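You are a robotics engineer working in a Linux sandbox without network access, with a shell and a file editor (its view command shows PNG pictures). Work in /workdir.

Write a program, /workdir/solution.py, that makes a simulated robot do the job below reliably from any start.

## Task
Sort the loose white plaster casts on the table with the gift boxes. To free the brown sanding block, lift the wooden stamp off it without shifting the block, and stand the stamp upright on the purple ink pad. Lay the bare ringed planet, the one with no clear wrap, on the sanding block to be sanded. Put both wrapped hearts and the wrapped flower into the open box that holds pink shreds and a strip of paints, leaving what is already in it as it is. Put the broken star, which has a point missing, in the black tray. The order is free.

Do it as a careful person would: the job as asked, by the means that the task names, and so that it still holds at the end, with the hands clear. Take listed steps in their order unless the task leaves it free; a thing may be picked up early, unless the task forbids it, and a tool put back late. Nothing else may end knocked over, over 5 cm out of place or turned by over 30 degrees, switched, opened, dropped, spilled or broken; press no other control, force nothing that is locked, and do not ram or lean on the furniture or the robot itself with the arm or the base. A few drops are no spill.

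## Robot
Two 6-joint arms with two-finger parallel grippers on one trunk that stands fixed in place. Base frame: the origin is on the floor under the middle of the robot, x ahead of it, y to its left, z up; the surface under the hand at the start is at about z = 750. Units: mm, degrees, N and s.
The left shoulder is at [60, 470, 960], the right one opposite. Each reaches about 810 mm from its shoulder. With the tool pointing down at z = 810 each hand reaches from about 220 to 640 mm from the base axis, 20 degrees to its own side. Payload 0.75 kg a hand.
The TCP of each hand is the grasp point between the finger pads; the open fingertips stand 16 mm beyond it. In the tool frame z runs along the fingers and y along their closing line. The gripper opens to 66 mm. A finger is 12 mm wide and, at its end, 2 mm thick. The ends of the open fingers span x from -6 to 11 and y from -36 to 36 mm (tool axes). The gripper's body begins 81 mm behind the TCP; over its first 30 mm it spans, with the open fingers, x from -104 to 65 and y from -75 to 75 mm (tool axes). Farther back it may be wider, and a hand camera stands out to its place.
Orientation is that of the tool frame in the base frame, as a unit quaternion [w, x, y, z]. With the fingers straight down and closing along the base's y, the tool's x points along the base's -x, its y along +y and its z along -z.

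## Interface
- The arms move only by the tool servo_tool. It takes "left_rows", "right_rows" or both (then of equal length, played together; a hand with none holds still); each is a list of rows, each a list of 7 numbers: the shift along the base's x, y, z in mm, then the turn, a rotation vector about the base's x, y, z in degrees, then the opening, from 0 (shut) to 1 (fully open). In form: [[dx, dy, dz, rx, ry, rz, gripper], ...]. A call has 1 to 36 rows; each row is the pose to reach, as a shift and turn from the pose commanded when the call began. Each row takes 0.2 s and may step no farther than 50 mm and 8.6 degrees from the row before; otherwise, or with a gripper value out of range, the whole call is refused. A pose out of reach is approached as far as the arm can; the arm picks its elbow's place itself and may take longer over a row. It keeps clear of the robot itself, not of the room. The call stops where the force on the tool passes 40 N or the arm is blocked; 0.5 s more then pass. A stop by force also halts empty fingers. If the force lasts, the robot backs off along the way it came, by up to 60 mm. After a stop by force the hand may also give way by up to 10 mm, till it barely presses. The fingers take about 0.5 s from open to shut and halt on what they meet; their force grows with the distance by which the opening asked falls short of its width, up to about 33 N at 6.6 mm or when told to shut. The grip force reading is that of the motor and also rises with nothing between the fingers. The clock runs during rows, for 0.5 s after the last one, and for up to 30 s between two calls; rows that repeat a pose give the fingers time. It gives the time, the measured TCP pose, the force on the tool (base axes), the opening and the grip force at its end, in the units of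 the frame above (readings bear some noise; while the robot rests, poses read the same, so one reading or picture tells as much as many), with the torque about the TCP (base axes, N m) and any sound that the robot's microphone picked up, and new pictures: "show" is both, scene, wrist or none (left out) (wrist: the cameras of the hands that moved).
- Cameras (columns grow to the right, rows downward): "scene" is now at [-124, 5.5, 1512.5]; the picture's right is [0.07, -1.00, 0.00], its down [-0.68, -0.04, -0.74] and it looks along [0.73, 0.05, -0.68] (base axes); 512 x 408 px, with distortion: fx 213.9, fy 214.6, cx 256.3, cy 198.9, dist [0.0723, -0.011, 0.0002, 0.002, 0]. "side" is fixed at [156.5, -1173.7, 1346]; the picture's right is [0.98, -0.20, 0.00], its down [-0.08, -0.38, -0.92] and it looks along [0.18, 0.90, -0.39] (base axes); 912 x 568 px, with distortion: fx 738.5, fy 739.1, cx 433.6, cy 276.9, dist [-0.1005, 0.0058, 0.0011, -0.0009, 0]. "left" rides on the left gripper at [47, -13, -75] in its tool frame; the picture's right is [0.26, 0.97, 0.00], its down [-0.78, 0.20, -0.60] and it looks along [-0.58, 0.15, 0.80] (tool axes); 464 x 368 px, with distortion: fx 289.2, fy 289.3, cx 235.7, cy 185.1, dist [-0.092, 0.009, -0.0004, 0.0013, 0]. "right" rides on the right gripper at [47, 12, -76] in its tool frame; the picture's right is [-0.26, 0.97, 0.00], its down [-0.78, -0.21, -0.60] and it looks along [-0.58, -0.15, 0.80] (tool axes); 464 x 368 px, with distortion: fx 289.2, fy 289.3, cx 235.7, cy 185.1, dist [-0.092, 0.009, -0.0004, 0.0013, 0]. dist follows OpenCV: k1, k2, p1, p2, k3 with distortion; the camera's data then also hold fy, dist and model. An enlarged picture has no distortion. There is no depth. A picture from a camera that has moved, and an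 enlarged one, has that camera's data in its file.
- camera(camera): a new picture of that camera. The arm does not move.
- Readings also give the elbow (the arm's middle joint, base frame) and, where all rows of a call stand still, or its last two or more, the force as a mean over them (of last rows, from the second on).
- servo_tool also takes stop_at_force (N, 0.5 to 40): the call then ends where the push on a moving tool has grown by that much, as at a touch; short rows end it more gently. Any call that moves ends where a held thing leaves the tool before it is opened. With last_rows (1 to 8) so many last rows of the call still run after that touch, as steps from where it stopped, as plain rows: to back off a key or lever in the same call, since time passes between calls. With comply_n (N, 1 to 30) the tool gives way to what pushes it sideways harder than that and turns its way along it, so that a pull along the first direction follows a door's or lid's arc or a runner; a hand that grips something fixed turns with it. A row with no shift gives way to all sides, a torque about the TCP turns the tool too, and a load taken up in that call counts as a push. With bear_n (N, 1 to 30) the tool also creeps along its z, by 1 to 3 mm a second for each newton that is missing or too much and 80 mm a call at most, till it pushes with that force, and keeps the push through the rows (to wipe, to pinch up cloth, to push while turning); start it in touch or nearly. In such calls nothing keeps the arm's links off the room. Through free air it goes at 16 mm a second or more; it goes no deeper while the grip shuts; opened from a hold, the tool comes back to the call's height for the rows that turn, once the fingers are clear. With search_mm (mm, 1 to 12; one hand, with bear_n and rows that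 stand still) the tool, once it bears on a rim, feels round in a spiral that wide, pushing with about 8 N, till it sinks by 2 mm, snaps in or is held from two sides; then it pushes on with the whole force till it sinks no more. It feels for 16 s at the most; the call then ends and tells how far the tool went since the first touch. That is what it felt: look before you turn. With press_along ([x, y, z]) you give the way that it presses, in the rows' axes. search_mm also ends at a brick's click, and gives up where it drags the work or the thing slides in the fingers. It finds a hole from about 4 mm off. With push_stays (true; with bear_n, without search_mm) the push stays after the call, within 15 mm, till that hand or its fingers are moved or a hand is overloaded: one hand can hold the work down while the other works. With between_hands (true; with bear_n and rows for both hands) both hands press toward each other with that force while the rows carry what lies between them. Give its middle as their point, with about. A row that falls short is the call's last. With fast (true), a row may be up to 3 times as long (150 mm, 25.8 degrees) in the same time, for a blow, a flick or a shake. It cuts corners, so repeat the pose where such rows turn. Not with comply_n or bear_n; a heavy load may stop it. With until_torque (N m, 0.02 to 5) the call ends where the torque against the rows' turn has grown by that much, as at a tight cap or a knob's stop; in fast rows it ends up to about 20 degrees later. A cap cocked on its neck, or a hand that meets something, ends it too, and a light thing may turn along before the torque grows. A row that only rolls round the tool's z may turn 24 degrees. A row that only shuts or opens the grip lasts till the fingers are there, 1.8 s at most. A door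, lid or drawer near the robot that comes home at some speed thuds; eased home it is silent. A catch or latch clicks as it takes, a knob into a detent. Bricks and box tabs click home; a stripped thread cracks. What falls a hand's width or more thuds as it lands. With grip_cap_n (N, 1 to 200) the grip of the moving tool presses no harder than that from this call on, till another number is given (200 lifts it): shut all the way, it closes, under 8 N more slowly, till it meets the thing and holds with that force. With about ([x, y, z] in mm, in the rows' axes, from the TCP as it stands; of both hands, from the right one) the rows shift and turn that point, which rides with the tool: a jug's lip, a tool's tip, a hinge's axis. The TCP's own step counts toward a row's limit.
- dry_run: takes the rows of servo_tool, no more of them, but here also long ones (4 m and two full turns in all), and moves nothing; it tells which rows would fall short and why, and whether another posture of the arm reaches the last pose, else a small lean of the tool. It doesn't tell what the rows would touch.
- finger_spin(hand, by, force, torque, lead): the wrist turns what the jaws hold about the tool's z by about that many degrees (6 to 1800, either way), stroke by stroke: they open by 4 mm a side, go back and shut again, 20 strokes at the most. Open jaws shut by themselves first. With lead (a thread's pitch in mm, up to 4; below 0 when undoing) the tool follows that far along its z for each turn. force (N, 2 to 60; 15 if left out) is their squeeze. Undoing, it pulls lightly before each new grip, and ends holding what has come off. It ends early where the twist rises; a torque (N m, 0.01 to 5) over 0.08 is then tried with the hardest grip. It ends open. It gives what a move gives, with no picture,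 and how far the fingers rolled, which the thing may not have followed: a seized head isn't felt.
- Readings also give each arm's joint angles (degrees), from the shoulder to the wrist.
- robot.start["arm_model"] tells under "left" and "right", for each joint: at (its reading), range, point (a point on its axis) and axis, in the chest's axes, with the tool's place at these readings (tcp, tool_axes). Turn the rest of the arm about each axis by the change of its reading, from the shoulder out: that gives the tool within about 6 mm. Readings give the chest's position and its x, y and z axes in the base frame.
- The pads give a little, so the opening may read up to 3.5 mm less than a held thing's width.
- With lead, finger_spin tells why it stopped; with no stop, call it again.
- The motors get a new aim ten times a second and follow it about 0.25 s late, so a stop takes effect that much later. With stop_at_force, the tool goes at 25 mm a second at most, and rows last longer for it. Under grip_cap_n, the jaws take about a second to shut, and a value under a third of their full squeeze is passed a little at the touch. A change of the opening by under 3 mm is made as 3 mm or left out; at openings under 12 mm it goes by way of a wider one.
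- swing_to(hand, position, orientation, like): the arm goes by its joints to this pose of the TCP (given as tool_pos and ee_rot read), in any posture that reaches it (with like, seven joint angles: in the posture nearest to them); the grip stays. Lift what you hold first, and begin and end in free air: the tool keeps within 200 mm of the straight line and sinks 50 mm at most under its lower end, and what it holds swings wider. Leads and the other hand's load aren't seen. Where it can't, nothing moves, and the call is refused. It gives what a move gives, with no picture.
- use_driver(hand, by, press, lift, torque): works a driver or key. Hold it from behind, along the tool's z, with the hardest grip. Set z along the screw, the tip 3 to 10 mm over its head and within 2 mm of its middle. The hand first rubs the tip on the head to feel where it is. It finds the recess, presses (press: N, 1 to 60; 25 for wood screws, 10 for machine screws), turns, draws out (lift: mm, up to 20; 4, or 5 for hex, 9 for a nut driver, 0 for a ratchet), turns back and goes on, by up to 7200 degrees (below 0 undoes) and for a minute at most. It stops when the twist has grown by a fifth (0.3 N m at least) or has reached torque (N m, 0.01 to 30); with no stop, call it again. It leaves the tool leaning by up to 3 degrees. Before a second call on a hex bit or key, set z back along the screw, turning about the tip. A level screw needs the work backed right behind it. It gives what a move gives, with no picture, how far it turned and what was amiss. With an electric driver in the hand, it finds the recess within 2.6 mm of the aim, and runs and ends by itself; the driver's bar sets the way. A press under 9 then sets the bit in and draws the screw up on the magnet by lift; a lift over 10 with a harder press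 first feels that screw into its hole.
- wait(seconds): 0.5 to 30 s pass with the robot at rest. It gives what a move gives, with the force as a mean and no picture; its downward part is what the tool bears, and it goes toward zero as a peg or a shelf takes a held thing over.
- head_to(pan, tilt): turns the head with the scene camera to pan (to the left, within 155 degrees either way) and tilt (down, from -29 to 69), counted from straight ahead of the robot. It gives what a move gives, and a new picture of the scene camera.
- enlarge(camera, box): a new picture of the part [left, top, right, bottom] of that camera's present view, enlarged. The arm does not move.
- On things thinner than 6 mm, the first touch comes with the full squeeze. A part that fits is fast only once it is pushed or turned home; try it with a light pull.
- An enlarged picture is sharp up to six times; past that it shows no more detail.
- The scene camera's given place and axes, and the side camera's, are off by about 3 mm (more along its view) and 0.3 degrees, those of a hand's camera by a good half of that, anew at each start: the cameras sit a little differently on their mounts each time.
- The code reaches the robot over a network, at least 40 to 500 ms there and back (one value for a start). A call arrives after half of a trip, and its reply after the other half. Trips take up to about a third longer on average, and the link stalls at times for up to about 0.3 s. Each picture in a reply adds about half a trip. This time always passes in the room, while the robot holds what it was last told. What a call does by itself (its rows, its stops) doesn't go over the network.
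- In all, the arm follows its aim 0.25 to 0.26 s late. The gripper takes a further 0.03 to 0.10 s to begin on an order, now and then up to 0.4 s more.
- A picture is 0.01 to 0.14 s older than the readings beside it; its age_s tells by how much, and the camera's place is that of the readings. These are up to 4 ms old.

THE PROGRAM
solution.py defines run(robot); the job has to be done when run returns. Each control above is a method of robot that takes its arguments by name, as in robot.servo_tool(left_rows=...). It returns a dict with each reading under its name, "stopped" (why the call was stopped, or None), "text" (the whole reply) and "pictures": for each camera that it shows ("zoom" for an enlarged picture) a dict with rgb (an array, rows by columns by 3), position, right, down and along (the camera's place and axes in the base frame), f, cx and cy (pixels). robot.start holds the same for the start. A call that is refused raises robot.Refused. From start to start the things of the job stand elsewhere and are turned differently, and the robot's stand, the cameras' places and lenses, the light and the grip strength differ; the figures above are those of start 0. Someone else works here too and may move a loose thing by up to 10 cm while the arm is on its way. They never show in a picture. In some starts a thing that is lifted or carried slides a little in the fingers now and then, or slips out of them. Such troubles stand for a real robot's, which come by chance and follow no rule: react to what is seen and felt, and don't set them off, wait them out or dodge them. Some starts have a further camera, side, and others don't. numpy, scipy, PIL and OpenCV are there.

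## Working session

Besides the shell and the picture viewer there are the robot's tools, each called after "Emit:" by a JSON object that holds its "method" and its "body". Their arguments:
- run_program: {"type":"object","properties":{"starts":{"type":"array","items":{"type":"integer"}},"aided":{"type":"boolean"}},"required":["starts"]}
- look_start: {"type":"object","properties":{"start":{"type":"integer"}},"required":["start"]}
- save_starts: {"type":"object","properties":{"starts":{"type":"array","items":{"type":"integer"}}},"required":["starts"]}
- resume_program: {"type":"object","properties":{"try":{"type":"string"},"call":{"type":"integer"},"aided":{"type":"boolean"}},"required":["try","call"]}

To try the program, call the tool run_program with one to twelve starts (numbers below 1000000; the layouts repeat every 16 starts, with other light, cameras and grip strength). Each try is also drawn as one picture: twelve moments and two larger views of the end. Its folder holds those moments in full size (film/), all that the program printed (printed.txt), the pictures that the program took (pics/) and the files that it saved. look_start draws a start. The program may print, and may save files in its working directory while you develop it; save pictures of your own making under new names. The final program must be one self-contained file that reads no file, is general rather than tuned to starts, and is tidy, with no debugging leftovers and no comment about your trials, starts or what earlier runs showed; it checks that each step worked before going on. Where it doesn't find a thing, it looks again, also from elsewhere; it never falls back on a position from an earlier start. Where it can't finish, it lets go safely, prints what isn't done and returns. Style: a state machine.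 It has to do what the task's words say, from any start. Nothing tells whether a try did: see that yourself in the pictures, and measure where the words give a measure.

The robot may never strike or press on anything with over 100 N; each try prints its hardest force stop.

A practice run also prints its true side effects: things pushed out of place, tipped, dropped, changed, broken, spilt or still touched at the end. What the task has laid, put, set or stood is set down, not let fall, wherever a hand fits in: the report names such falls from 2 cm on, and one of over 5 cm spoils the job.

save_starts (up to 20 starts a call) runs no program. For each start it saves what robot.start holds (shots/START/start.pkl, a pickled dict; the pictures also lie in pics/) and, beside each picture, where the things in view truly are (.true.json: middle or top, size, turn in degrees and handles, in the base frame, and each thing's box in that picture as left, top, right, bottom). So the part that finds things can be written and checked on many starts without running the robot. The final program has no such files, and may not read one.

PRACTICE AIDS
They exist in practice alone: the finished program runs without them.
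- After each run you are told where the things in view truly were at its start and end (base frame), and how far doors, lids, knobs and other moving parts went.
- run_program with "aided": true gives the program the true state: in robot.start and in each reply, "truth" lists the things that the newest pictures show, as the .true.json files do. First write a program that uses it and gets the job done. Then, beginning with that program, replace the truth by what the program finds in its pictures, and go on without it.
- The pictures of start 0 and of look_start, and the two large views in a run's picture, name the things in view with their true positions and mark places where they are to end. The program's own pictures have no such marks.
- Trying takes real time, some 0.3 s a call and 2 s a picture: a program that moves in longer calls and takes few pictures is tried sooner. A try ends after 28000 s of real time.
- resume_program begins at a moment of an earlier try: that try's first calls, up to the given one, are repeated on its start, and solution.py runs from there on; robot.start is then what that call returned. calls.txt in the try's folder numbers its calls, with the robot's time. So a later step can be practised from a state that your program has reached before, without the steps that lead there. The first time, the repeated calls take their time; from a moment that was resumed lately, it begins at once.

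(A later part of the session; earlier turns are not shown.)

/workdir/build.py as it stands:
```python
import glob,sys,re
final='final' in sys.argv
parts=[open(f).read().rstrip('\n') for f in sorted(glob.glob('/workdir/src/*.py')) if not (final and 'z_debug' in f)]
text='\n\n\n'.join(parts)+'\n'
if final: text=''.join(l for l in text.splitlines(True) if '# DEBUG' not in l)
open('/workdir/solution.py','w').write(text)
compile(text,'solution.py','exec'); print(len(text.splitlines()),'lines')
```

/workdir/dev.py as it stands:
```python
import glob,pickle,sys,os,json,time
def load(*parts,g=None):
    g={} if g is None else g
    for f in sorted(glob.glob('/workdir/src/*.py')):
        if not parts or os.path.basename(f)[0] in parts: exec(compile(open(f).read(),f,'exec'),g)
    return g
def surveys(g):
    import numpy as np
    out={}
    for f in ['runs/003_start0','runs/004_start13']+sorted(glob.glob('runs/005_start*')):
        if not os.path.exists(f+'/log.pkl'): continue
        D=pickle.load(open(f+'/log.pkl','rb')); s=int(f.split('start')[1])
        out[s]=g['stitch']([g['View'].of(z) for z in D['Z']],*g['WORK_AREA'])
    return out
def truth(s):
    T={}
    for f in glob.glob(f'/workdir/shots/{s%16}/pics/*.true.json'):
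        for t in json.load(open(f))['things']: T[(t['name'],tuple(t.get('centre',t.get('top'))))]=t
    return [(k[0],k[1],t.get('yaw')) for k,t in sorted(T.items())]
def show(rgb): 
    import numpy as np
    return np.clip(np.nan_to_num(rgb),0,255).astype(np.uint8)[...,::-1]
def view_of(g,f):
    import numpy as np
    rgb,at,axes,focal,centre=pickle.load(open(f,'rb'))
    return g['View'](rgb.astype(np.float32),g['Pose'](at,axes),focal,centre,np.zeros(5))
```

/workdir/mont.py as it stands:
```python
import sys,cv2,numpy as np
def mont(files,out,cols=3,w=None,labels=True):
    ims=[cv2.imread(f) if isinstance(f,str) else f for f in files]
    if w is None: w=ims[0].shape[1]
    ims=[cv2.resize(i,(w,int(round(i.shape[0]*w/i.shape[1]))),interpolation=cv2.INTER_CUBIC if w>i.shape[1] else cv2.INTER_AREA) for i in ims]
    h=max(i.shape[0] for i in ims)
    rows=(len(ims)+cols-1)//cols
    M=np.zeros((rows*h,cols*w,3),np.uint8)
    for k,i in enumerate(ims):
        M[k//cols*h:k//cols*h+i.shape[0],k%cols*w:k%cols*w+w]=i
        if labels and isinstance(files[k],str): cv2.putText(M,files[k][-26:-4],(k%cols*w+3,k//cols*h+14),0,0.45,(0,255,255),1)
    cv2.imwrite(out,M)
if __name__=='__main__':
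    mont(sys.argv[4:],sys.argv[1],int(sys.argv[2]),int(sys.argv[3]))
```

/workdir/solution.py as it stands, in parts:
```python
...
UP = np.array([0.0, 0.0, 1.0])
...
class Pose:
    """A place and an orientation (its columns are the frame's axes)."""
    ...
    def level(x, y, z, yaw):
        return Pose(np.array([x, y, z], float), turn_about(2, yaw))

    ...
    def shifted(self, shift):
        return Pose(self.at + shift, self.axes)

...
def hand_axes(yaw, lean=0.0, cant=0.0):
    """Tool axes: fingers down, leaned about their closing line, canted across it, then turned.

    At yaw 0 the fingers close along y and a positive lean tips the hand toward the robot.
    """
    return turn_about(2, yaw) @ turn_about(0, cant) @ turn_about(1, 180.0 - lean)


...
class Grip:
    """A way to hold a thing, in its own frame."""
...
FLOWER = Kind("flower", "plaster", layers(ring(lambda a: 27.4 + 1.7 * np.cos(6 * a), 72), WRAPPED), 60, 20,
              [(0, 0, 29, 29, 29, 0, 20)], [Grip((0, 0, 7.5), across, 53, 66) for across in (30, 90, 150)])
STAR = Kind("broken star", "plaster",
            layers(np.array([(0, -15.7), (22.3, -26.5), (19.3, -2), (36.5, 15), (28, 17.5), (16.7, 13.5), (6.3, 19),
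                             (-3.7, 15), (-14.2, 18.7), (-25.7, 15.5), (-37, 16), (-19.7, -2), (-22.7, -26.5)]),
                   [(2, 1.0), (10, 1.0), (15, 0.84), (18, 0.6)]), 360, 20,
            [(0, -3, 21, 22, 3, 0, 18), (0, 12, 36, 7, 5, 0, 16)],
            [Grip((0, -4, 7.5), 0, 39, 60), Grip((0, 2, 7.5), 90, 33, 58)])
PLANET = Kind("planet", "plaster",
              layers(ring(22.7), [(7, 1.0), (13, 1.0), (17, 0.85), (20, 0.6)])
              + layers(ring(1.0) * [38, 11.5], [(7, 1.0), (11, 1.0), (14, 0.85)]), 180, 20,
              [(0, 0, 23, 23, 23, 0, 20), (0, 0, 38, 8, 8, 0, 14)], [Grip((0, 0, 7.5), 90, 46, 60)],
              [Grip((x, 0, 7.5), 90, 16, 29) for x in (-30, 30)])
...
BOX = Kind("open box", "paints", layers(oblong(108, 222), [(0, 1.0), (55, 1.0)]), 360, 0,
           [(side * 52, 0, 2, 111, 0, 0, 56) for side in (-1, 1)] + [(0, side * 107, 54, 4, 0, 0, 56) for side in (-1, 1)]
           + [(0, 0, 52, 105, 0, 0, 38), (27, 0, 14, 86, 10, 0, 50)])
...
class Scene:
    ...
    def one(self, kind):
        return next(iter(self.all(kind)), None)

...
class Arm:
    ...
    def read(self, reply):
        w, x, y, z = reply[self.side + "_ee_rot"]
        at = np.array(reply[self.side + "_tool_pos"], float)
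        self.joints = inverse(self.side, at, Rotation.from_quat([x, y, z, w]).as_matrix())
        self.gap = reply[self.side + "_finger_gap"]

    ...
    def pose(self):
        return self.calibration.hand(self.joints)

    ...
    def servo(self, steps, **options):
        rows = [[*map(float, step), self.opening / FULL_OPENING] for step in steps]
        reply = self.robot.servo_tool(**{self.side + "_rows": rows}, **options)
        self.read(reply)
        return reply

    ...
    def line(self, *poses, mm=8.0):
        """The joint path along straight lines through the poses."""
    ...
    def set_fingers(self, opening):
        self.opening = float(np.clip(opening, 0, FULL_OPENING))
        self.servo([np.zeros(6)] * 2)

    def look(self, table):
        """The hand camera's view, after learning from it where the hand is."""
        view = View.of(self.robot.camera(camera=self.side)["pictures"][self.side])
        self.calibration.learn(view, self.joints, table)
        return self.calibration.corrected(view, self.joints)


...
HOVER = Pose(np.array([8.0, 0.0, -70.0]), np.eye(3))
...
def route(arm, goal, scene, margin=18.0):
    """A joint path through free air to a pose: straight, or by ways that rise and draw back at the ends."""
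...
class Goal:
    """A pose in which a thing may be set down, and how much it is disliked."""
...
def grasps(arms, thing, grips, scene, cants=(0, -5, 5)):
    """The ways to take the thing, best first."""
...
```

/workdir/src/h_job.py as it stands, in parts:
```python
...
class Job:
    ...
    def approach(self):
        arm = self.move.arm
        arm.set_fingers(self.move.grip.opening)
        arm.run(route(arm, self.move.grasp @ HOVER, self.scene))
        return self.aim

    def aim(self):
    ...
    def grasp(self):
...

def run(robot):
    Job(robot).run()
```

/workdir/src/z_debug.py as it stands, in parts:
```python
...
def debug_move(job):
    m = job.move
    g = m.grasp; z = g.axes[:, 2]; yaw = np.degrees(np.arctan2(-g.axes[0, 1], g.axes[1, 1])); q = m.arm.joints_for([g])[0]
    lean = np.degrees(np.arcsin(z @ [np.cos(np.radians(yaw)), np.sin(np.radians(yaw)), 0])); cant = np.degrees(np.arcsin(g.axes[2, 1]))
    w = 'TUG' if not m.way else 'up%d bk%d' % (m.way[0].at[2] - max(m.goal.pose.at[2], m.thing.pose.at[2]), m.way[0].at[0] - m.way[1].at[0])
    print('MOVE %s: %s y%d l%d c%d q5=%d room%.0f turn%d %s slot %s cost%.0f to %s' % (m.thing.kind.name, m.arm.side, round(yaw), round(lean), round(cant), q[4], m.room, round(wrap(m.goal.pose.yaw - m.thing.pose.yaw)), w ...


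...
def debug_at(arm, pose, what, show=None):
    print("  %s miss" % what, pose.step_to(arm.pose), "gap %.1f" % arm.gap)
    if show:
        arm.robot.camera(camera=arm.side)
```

```bash
cd /workdir; head -24 runs/007_start0/printed.txt; ls runs/007_start0 runs/007_start0/pics | grep -v json | tr '\n' ' '
```

```text
scene: box 330 229 750 y1 s1.00; block 360 -119 750 y90 s0.90; pad 357 -26 750 y0 s0.86; sponge 362 60 750 y90 s0.79; tray 498 -284 750 y64 s0.51; stamp 360 -119 781 y89 s0.60; star 318 -370 750 y80 s0.80; heart 355 417 750 y-169 s0.75; flower 368 571 750 y-24 s0.69; heart 364 61 782 y-86 s0.67; planet 362 -200 750 y-3 s0.63
MOVE broken star: right y170 l8 c0 q5=36 room56 turn0 up40 bk0 slot None cost3 to [ 497.6 -284.5  754. ]
  aim shift [ 0. -1.] turn -1 score 0.69 pics 5 cal [-0.  -0.   0.3  0.1  0.8 -2.   0.6  2.5  0.2]
  down miss [ 0.8  0.4  0.4 -0.1 -0.2 -0.1] gap 59.9
  shut miss [ 0.2  0.1 -0.7 -0.  -0.1  0.2] gap 0.0
grasp: the fingers missed the broken star
scene: box 330 229 750 y1 s1.00; block 361 -119 750 y90 s0.91; pad 357 -26 750 y0 s0.88; sponge 362 60 750 y-90 s0.79; tray 498 -285 750 y64 s0.51; stamp 360 -120 781 y89 s0.62; heart 355 417 750 y-169 s0.75; flower 368 571 750 y-24 s0.70; heart 364 61 782 y-86 s0.68; planet 362 -199 750 y-2 s0.62
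MOVE heart: left y48 l24 c5 q5=83 room11 turn-20 up100 bk15 slot 64.0 cost22 to [313.3 292.4 792. ]
  aim shift [9.4 1.5] turn -3 score 0.59 pics 4 cal [-0.4 -0.7  0.4  2.3 -1.4  1.3 -2.4 -4.   0.3]
  down miss [-1.1 -1.6  0.1  0.1 -0.1 -0.1] gap 65.9
  shut miss [-0.4 -1.4  0.4  0.  -0.2 -0. ] gap 54.3
  carried miss [ 1.9 -1.9  9.9 -1.1 -0.6  0.2] gap 54.3
  set miss [-1.2 -0.4  1.7 -0.5  0.2  0.1] gap 54.3
scene: box 330 229 750 y1 s1.00; block 361 -119 750 y90 s0.91; pad 357 -26 750 y0 s0.89; sponge 362 64 750 y-89 s0.96; tray 498 -285 750 y64 s0.51; stamp 360 -120 781 y89 s0.63; heart 355 417 750 y-169 s0.74; flower 368 571 750 y-24 s0.70; planet 362 -200 750 y-3 s0.63
MOVE heart: left y145 l-8 c0 q5=21 room12 turn-100 up100 bk30 slot -64.0 cost32 to [315.3 164.4 792. ]
  aim shift [2.5 0.5] turn 0 score 0.61 pics 5 cal [-0.5 -0.6  0.4  2.2 -1.2  1.3 -1.2 -3.3  1. ]
  down miss [-1.5  0.2  1.3 -0.1  0.2  0.3] gap 65.6
  shut miss [-0.2  1.8  1.3  0.2 -0.1  0.2] gap 54.3
  carried miss [ 1.1  1.4 -0.7  0.3 -0.1 -0.2] gap 54.3
  set miss [-1.2 -0.3  0.7 -0.5 -0.2 -0.3] gap 54.3
scene: box 322 230 750 y-2 s1.00; block 361 -119 750 y90 s0.91; pad 357 -26 750 y0 s0.90; sponge 362 64 750 y-89 s0.96; tray 498 -285 750 y64 s0.51; stamp 360 -120 781 y89 s0.62; flower 368 571 750 y-24 s0.70; planet 362 -200 750 y-3 s0.63
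MOVE stamp: right y44 l8 c0 q5=48 room26 turn-90 up16 bk0 slot None cost5 to [357.  -25.8 764.5]
  aim shift [2.3 0.5] turn 0 score 0.36 pics 6 cal [-0.2  0.   0.5  0.   0.7 -2.   0.9  3.2  0.6]
  down miss [ 0.5  1.1  0.9 -0.1  0.1 -0.1] gap 59.9
runs/007_start0: calls.txt d01_scene.jpg d02_aim.jpg d04_scene.jpg d05_aim.jpg d07_scene.jpg d08_aim.jpg d10_scene.jpg d11_aim.jpg d13_scene.jpg d14_aim.jpg d16_scene.jpg d17_aim.jpg d19_scene.jpg film film.png pics printed.txt solution.py survey00.pkl survey03.pkl survey06.pkl survey09.pkl survey12.pkl survey15.pkl survey18.pkl  runs/007_start0/pics: 000_left.png 000_right.png 000_scene.png 000_side.png 004_scene.png 005_scene.png 006_zoom.png 007_zoom.png 008_zoom.png 009_zoom.png 010_zoom.png 011_zoom.png 012_zoom.png 013_zoom.png 014_zoom.png 015_zoom.png 018_left.png 020_left.png 023_left.png 027_left.png 031_right.png 034_right.png 037_right.png 039_right.png 046_right.png 057_scene.png 058_zoom.png 059_zoom.png 060_zoom.png 061_zoom.png 067_left.png 074_left.png 077_left.png 082_scene.png 083_zoom.png 084_zoom.png 085_zoom.png 086_zoom.png 092_left.png 099_left.png 102_left.png 106_scene.png 107_zoom.png 108_zoom.png 109_zoom.png 110_zoom.png 114_right.png 121_right.png 123_right.png 129_scene.png 130_zoom.png 131_zoom.png 132_zoom.png 133_zoom.png 138_left.png 147_scene.png 148_zoom.png 149_zoom.png 150_zoom.png 151_zoom.png 155_left.png 162_left.png 167_scene.png 168_zoom.png 169_zoom.png 170_zoom.png 171_zoom.png 
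```

View /workdir/runs/007_start0/film.png

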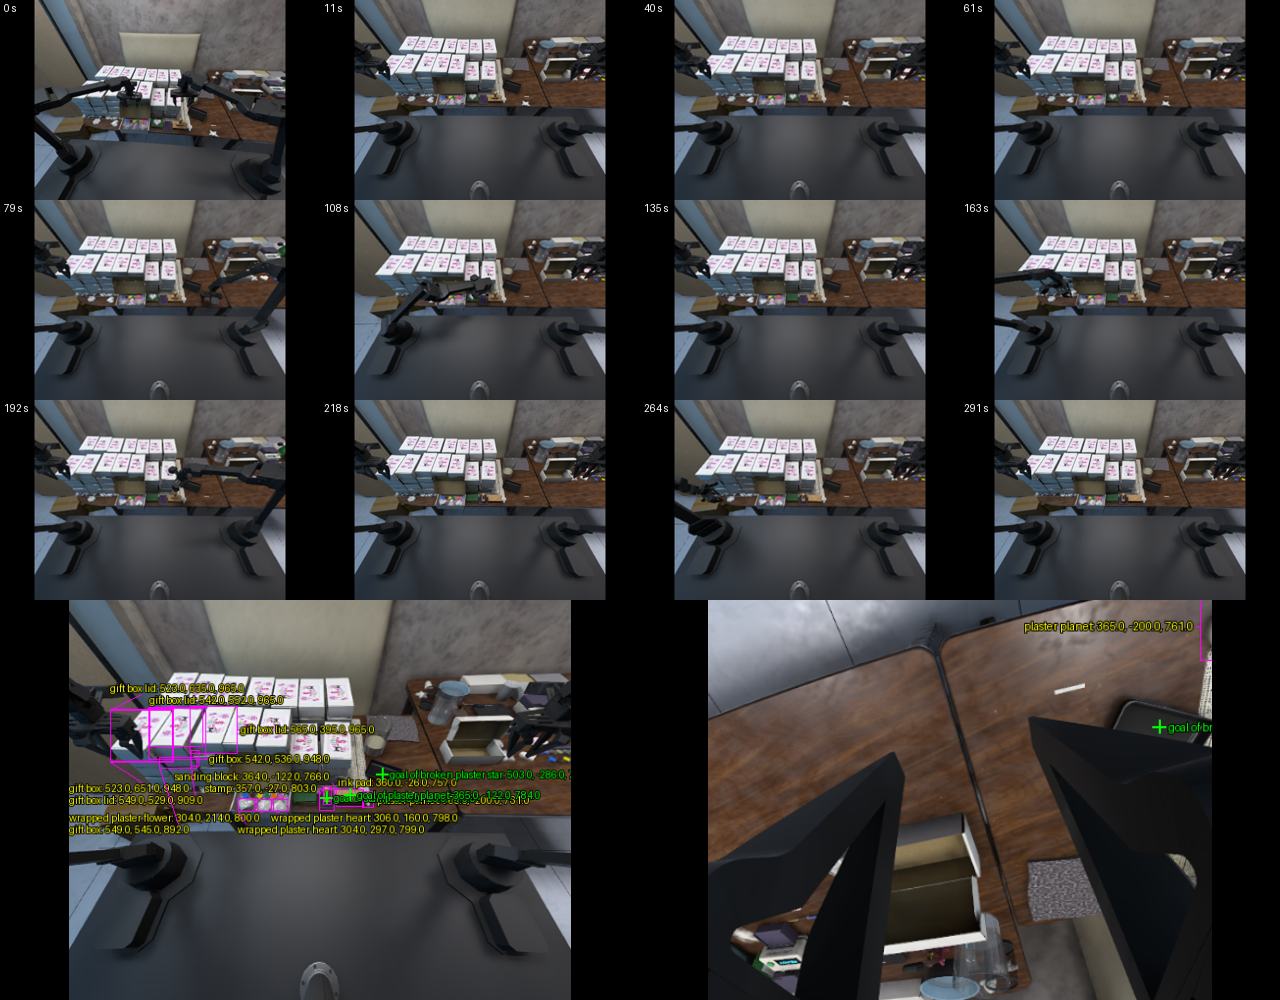

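```bash
cd /workdir; R=runs/007_start0; python3 mont.py v/a.png 3 464 $R/d02_aim.jpg $R/pics/046_right.png $R/d05_aim.jpg $R/pics/067_left.png $R/pics/074_left.png $R/pics/077_left.png $R/pics/092_left.png $R/pics/099_left.png $R/pics/102_left.png; sed -n 40,62p $R/calls.txt | tr '\n' ';'; ls -la --time-style=full-iso $R/survey*.pkl $R/solution.py
```

```text
40 76.9 s servo_tool;41 78.7 s servo_tool;42 80.8 s servo_tool;43 84.8 s servo_tool;44 88.8 s servo_tool;45 88.9 s camera;46 89.1 s enlarge;47 89.2 s enlarge;48 89.3 s enlarge;49 89.5 s enlarge;50 100.2 s servo_tool;51 104.3 s servo_tool;52 108.3 s servo_tool;53 108.4 s camera;54 110.6 s servo_tool;55 112.2 s servo_tool;56 113.4 s servo_tool;57 117.6 s servo_tool;58 121.8 s servo_tool;59 121.9 s camera;60 127.4 s servo_tool;61 127.5 s camera;62 128.7 s servo_tool;-rw-r--r-- 1 agent agent   62227 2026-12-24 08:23:07.127697700 +0000 runs/007_start0/solution.py
-rw-r--r-- 1 agent agent 7499373 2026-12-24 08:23:37.957339251 +0000 runs/007_start0/survey00.pkl
-rw-r--r-- 1 agent agent 4579113 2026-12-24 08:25:32.498483607 +0000 runs/007_start0/survey03.pkl
-rw-r--r-- 1 agent agent 4579113 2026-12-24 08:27:18.773596101 +0000 runs/007_start0/survey06.pkl
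-rw-r--r-- 1 agent agent 4579113 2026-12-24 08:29:10.221319284 +0000 runs/007_start0/survey09.pkl
-rw-r--r-- 1 agent agent 4644813 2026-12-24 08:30:23.591858090 +0000 runs/007_start0/survey12.pkl
-rw-r--r-- 1 agent agent 4644813 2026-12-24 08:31:23.155860602 +0000 runs/007_start0/survey15.pkl
-rw-r--r-- 1 agent agent 4644813 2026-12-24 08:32:39.344093411 +0000 runs/007_start0/survey18.pkl
```

View /workdir/v/a.png

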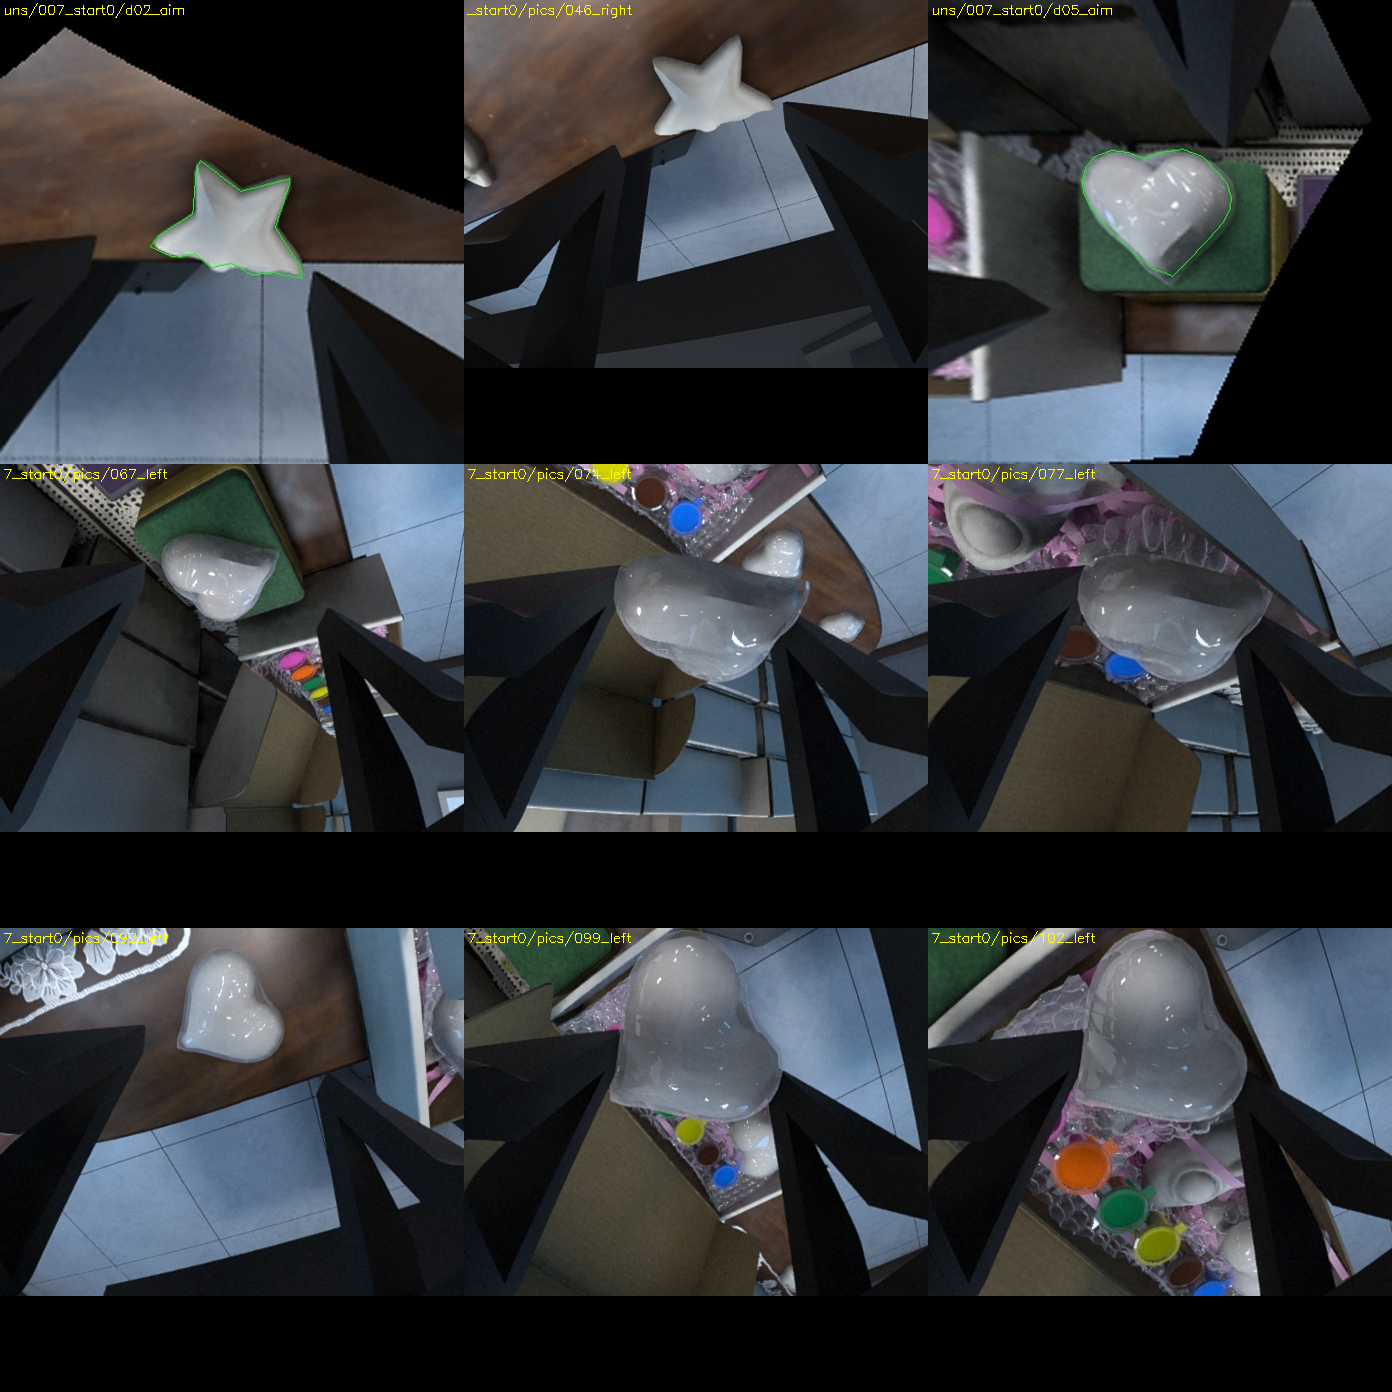

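```bash
cd /workdir; R=runs/007_start0; python3 mont.py v/a.png 3 464 $R/d14_aim.jpg $R/pics/138_left.png $R/d17_aim.jpg $R/pics/155_left.png $R/pics/162_left.png $R/d11_aim.jpg $R/pics/114_right.png $R/pics/121_right.png $R/pics/123_right.png; python3 - <<'EOF'
import json,glob
T={}
for f in glob.glob('/workdir/shots/0/pics/*.true.json'):
    for t in json.load(open(f))['things']: T[t['name']]=t
for k,t in T.items():
    if 'plaster' in k or 'stamp' in k or 'sample box'==k: print(t)
EOF
ls -la --time-style=full-iso runs/005_start*/log.pkl runs/005_start*/solution.py | awk '{print $7,$9}'
```

```text
{'name': 'stamp', 'centre': [364.0, -120.0, 820.0], 'size': [60.0, 30.0, 78.0], 'yaw': -90.0, 'tilt': 1, 'foot_top_z': [780.0, 859.0]}
{'name': 'wrapped plaster heart', 'centre': [363.0, 60.0, 793.0], 'size': [55.0, 54.0, 20.0], 'yaw': -90.0, 'tilt': 1, 'foot_top_z': [782.0, 803.0], 'box': [7, -14, 85, 56]}
{'name': 'sample box', 'top': [332.0, 229.0, 753.0], 'size': [203.0, 98.0], 'yaw': -88.0}
{'name': 'wrapped plaster flower', 'centre': [366.0, 571.0, 761.0], 'size': [60.0, 44.0, 20.0], 'yaw': -17.0, 'tilt': 1, 'foot_top_z': [750.0, 772.0], 'box': [470, 106, 484, 139]}
{'name': 'plaster planet', 'centre': [365.0, -200.0, 761.0], 'size': [76.0, 46.0, 19.0], 'yaw': 0.0, 'tilt': 1, 'foot_top_z': [750.0, 771.0]}
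{'name': 'broken plaster star', 'centre': [325.0, -375.0, 759.0], 'size': [66.0, 44.0, 18.0], 'yaw': 80.0, 'tilt': 0, 'foot_top_z': [750.0, 768.0]}
23:44:47.018527930 runs/005_start16/log.pkl
23:42:32.866275201 runs/005_start16/solution.py
23:46:20.170531859 runs/005_start17/log.pkl
23:42:29.376895705 runs/005_start17/solution.py
23:46:48.562533056 runs/005_start18/log.pkl
23:44:44.600620165 runs/005_start18/solution.py
23:46:20.430531870 runs/005_start19/log.pkl
23:42:26.785487052 runs/005_start19/solution.py
23:46:50.178533125 runs/005_start20/log.pkl
23:44:46.896330437 runs/005_start20/solution.py
23:42:31.119111251 runs/005_start21/solution.py
23:46:56.866533407 runs/005_start22/log.pkl
23:44:49.887269366 runs/005_start22/solution.py
23:48:04.406536255 runs/005_start23/log.pkl
23:44:45.074391044 runs/005_start23/solution.py
```

View /workdir/v/a.png

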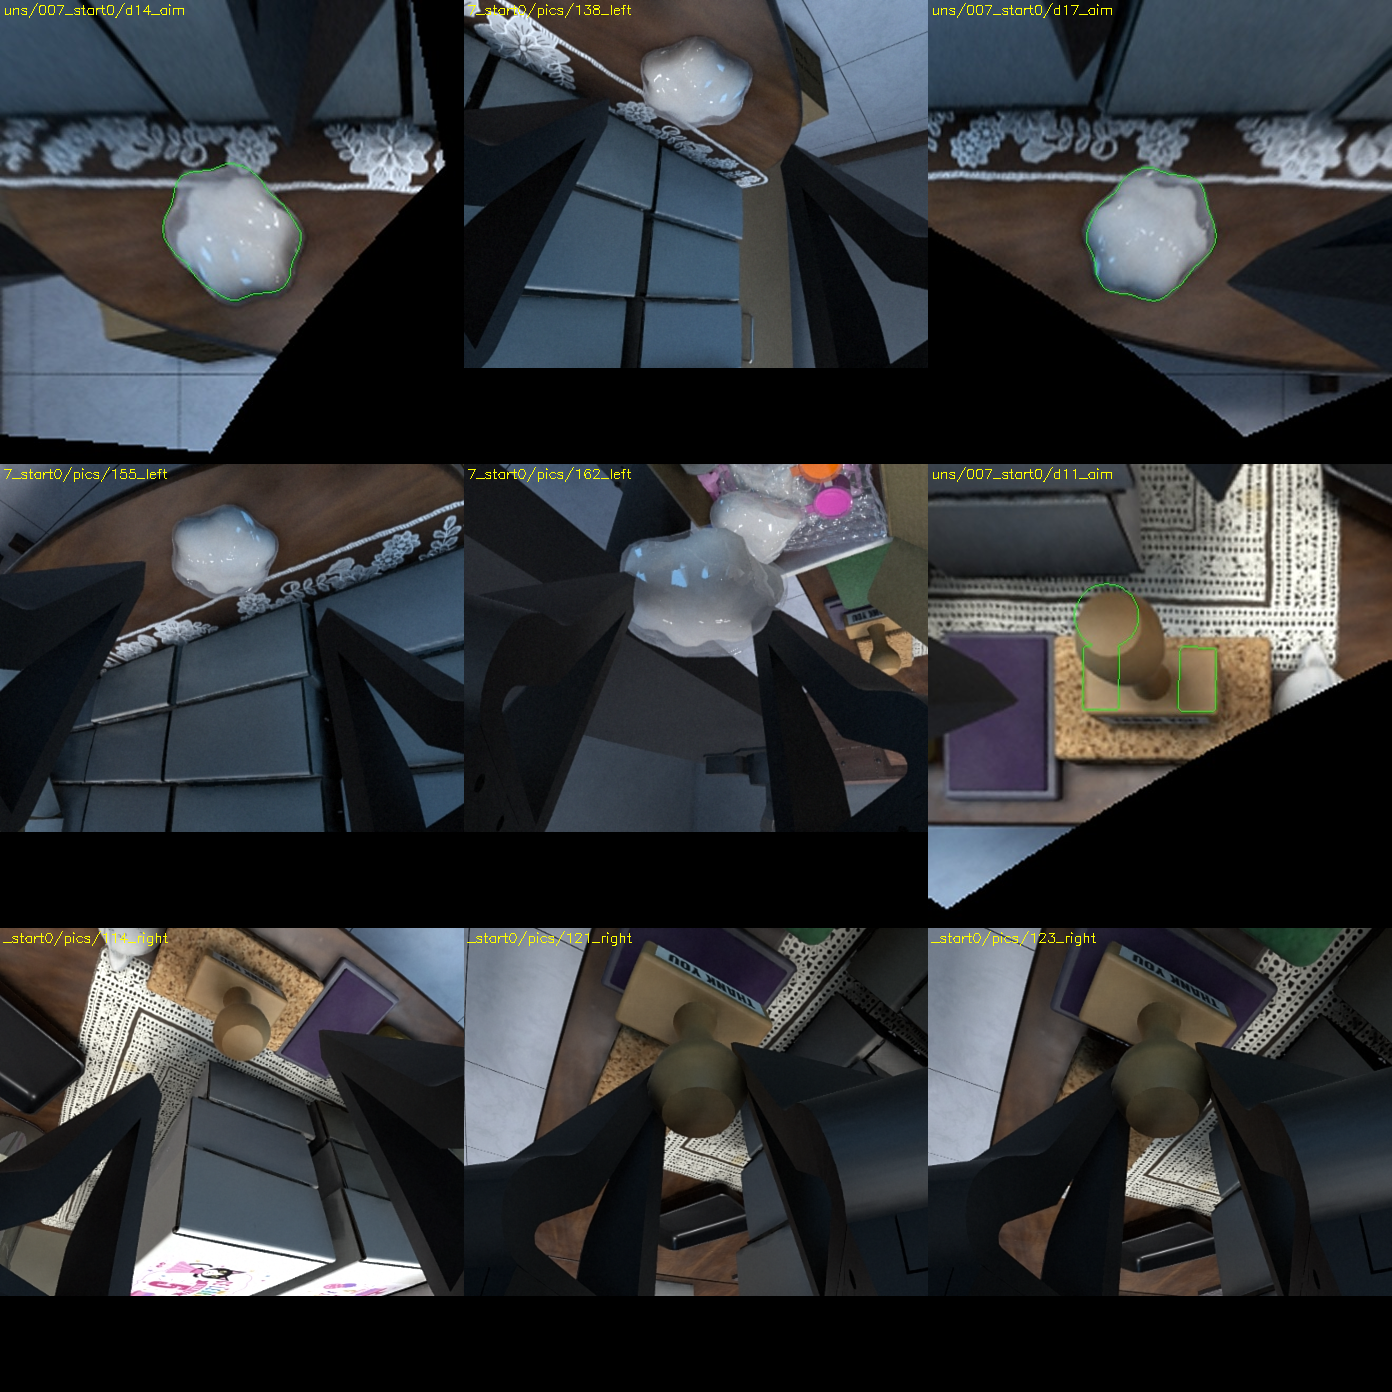

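```bash
cd /workdir; cat >> src/z_debug.py <<'EOF'


class Logged:
    def __init__(self, robot):
        self.robot, self.start, self.Refused, self.count = robot, robot.start, robot.Refused, 0

    def __getattr__(self, name):
        def call(**options):
            import pickle
            reply = getattr(self.robot, name)(**options)
            self.count += 1
            if reply.get("stopped") or "short" in reply["text"]:
                print("  !! call", self.count, reply["text"].split("\n")[0][:200], reply.get("stopped"))
            with open("log.pkl", "ab") as file:
                pickle.dump((self.count, name, options, {k: v for k, v in reply.items() if k != "pictures"}), file)
            return reply
        return call
EOF
python3 - <<'EOF'
s=open('/workdir/src/h_job.py').read()
s=s.replace('''def run(robot):
''','''def run(robot):
    robot = Logged(robot)  # DEBUG
''')
open('/workdir/src/h_job.py','w').write(s)
EOF
cat >> dev.py <<'EOF'
def log(run):
    out=[]
    with open(f'/workdir/runs/{run}/log.pkl','rb') as f:
        while True:
            try: out.append(pickle.load(f))
            except EOFError: return out
EOF
cat > x1.py <<'EOF'


class Exp(Job):
    def calibrate(self):
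        x, y, _ = self.scene.one(BOX).pose.at
        for arm, across, outward in zip(self.arms, (y + 240, y - 520), (95, -95)):
            if arm.side != self.side: continue
            for yaw, lean, ahead, z in ((0, -5, 4, 940), (50, 10, -21, 900), (-50, 10, -21, 900)):
                arm.run(route(arm, Pose(np.array([max(x + ahead, 290), across, z]), hand_axes(yaw, lean)), self.scene))
                arm.look(self.table)
        return self.choose

    def truth(self, arm, word, what):
        r = self.robot.camera(camera=arm.side)
        t = [t for t in r["truth"] if word in t["name"] and "plaster" in t["name"]]
        print("   ", what, "gap %.1f" % arm.gap, [(x["centre"], x["yaw"], x["tilt"]) for x in t], "tcp", arm.pose.at, "call", self.robot.count)
        return t[0] if t else None

    def choose(self):
        arm = [a for a in self.arms if a.side == self.side][0]
        for kind, word, at, across, opening, cap in self.trials:
            try:
                thing = self.scene.one(kind)
                t = [t for t in self.robot.camera(camera="scene")["truth"] + self.seen if word in t["name"] and "plaster" in t["name"]][0]
                new = replace(thing, pose=Pose.level(*thing.pose.at, t["yaw"]))
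                self.scene.things[self.scene.things.index(thing)] = thing = new
                moves = grasps([arm], thing, [Grip(at, across, 40, opening)], self.scene, cants=(0, -8, 8))
                if not moves:
                    print("no grasp", word, across); continue
                self.move = replace(moves[0], goal=Goal(thing.pose), way=[])
                print(word, "across", across, "cap", cap); debug_move(self)
                self.approach(); self.aim(); move = self.move
                if not self.zoomed:
                    self.zoomed = True
                    self.robot.enlarge(camera=arm.side, box=[130, 0, 370, 190])
                arm.run(arm.line(move.grasp @ Pose(HOVER.at * 0.4, HOVER.axes)))
                arm.run(arm.line(move.grasp, mm=5)); debug_at(arm, move.grasp, "down")
                t0 = self.truth(arm, word, "down")
                arm.opening = 0; arm.servo([np.zeros(6)] * 4, grip_cap_n=cap)
                self.truth(arm, word, "shut")
                arm.run(arm.line(move.grasp.shifted(UP * 12) if abs(at[0]) < 20 else move.grasp.shifted(np.array([0, -30, 1.]))))
                g = []
                for k in range(3):
                    arm.read(self.robot.wait(seconds=1)); g.append(arm.gap)
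                self.truth(arm, word, "lifted %s" % g)
                if cap < 30 and abs(at[0]) < 20:
                    arm.servo([np.zeros(6)] * 10, grip_cap_n=200); self.truth(arm, word, "full")
                if abs(at[0]) < 20: arm.run(arm.line(move.grasp))
                arm.set_fingers(opening)
                arm.run(arm.line(arm.pose @ HOVER))
                t1 = self.truth(arm, word, "after")
                if t1 is None: continue
                self.seen = [t1]
                self.scene.things[self.scene.things.index(move.thing)] = replace(move.thing, pose=Pose.level(*(move.thing.pose.at + np.r_[np.subtract(t1["centre"], t0["centre"])[:2], 0]), t1["yaw"]))
            except Trouble as e:
                print("trouble", e)
        return None


def run(robot):
    job = Exp(Logged(robot)); job.zoomed = False; job.seen = robot.start["truth"]
    box = [t for t in robot.start["truth"] if t["name"] == "sample box"][0]["top"]
    key = {tuple(BOXES[k]): k for k in BOXES}.get((round(box[0]), round(box[1])))
    print("layout", key)
    F = lambda *a: [(FLOWER, "flower", (0, 0, 7.5), x, 66, 8) for x in a]
    S = [(STAR, "star", (0, 0, 7.5), 90, 60, 8), (STAR, "star", (0, -4, 7.5), 0, 62, 8)]
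    P = [(PLANET, "planet", (-30, 0, 7.5), 90, 29, 8), (PLANET, "planet", (0, 0, 7.5), 90, 60, 8)]
    job.side, job.trials = {0: ("left", F(90, 30, 150, 0)), 1: ("left", F(150, 30, 90, 60)), 2: ("right", S + P), 3: ("right", P + S)}[key]
    job.run()
EOF
python3 - <<'EOF'
from dev import *
B={s:[round(v) for v in [c for n,c,y in truth(s) if n=='sample box'][0][:2]] for s in range(4)}
print(B)
for s in range(4): print([(n[-6:],c,y) for n,c,y in truth(s) if 'flower' in n or 'star' in n])
os.system('python3 build.py')
open('solution.py','a').write('\nBOXES=%r\n'%B+open('x1.py').read())
EOF
```

```text
1305 lines
{0: [332, 229], 1: [382, 79], 2: [332, 179], 3: [382, 29]}
[('r star', (325.0, -375.0, 759.0), 80.0), ('flower', (366.0, 571.0, 761.0), -17.0)]
[('r star', (393.0, -463.0, 759.0), -129.0), ('flower', (398.0, 396.0, 760.0), 115.0)]
[('r star', (337.0, -335.0, 759.0), -176.0), ('flower', (353.0, 487.0, 760.0), -155.0)]
[('r star', (399.0, -502.0, 759.0), 21.0), ('flower', (402.0, 331.0, 760.0), -78.0)]
```

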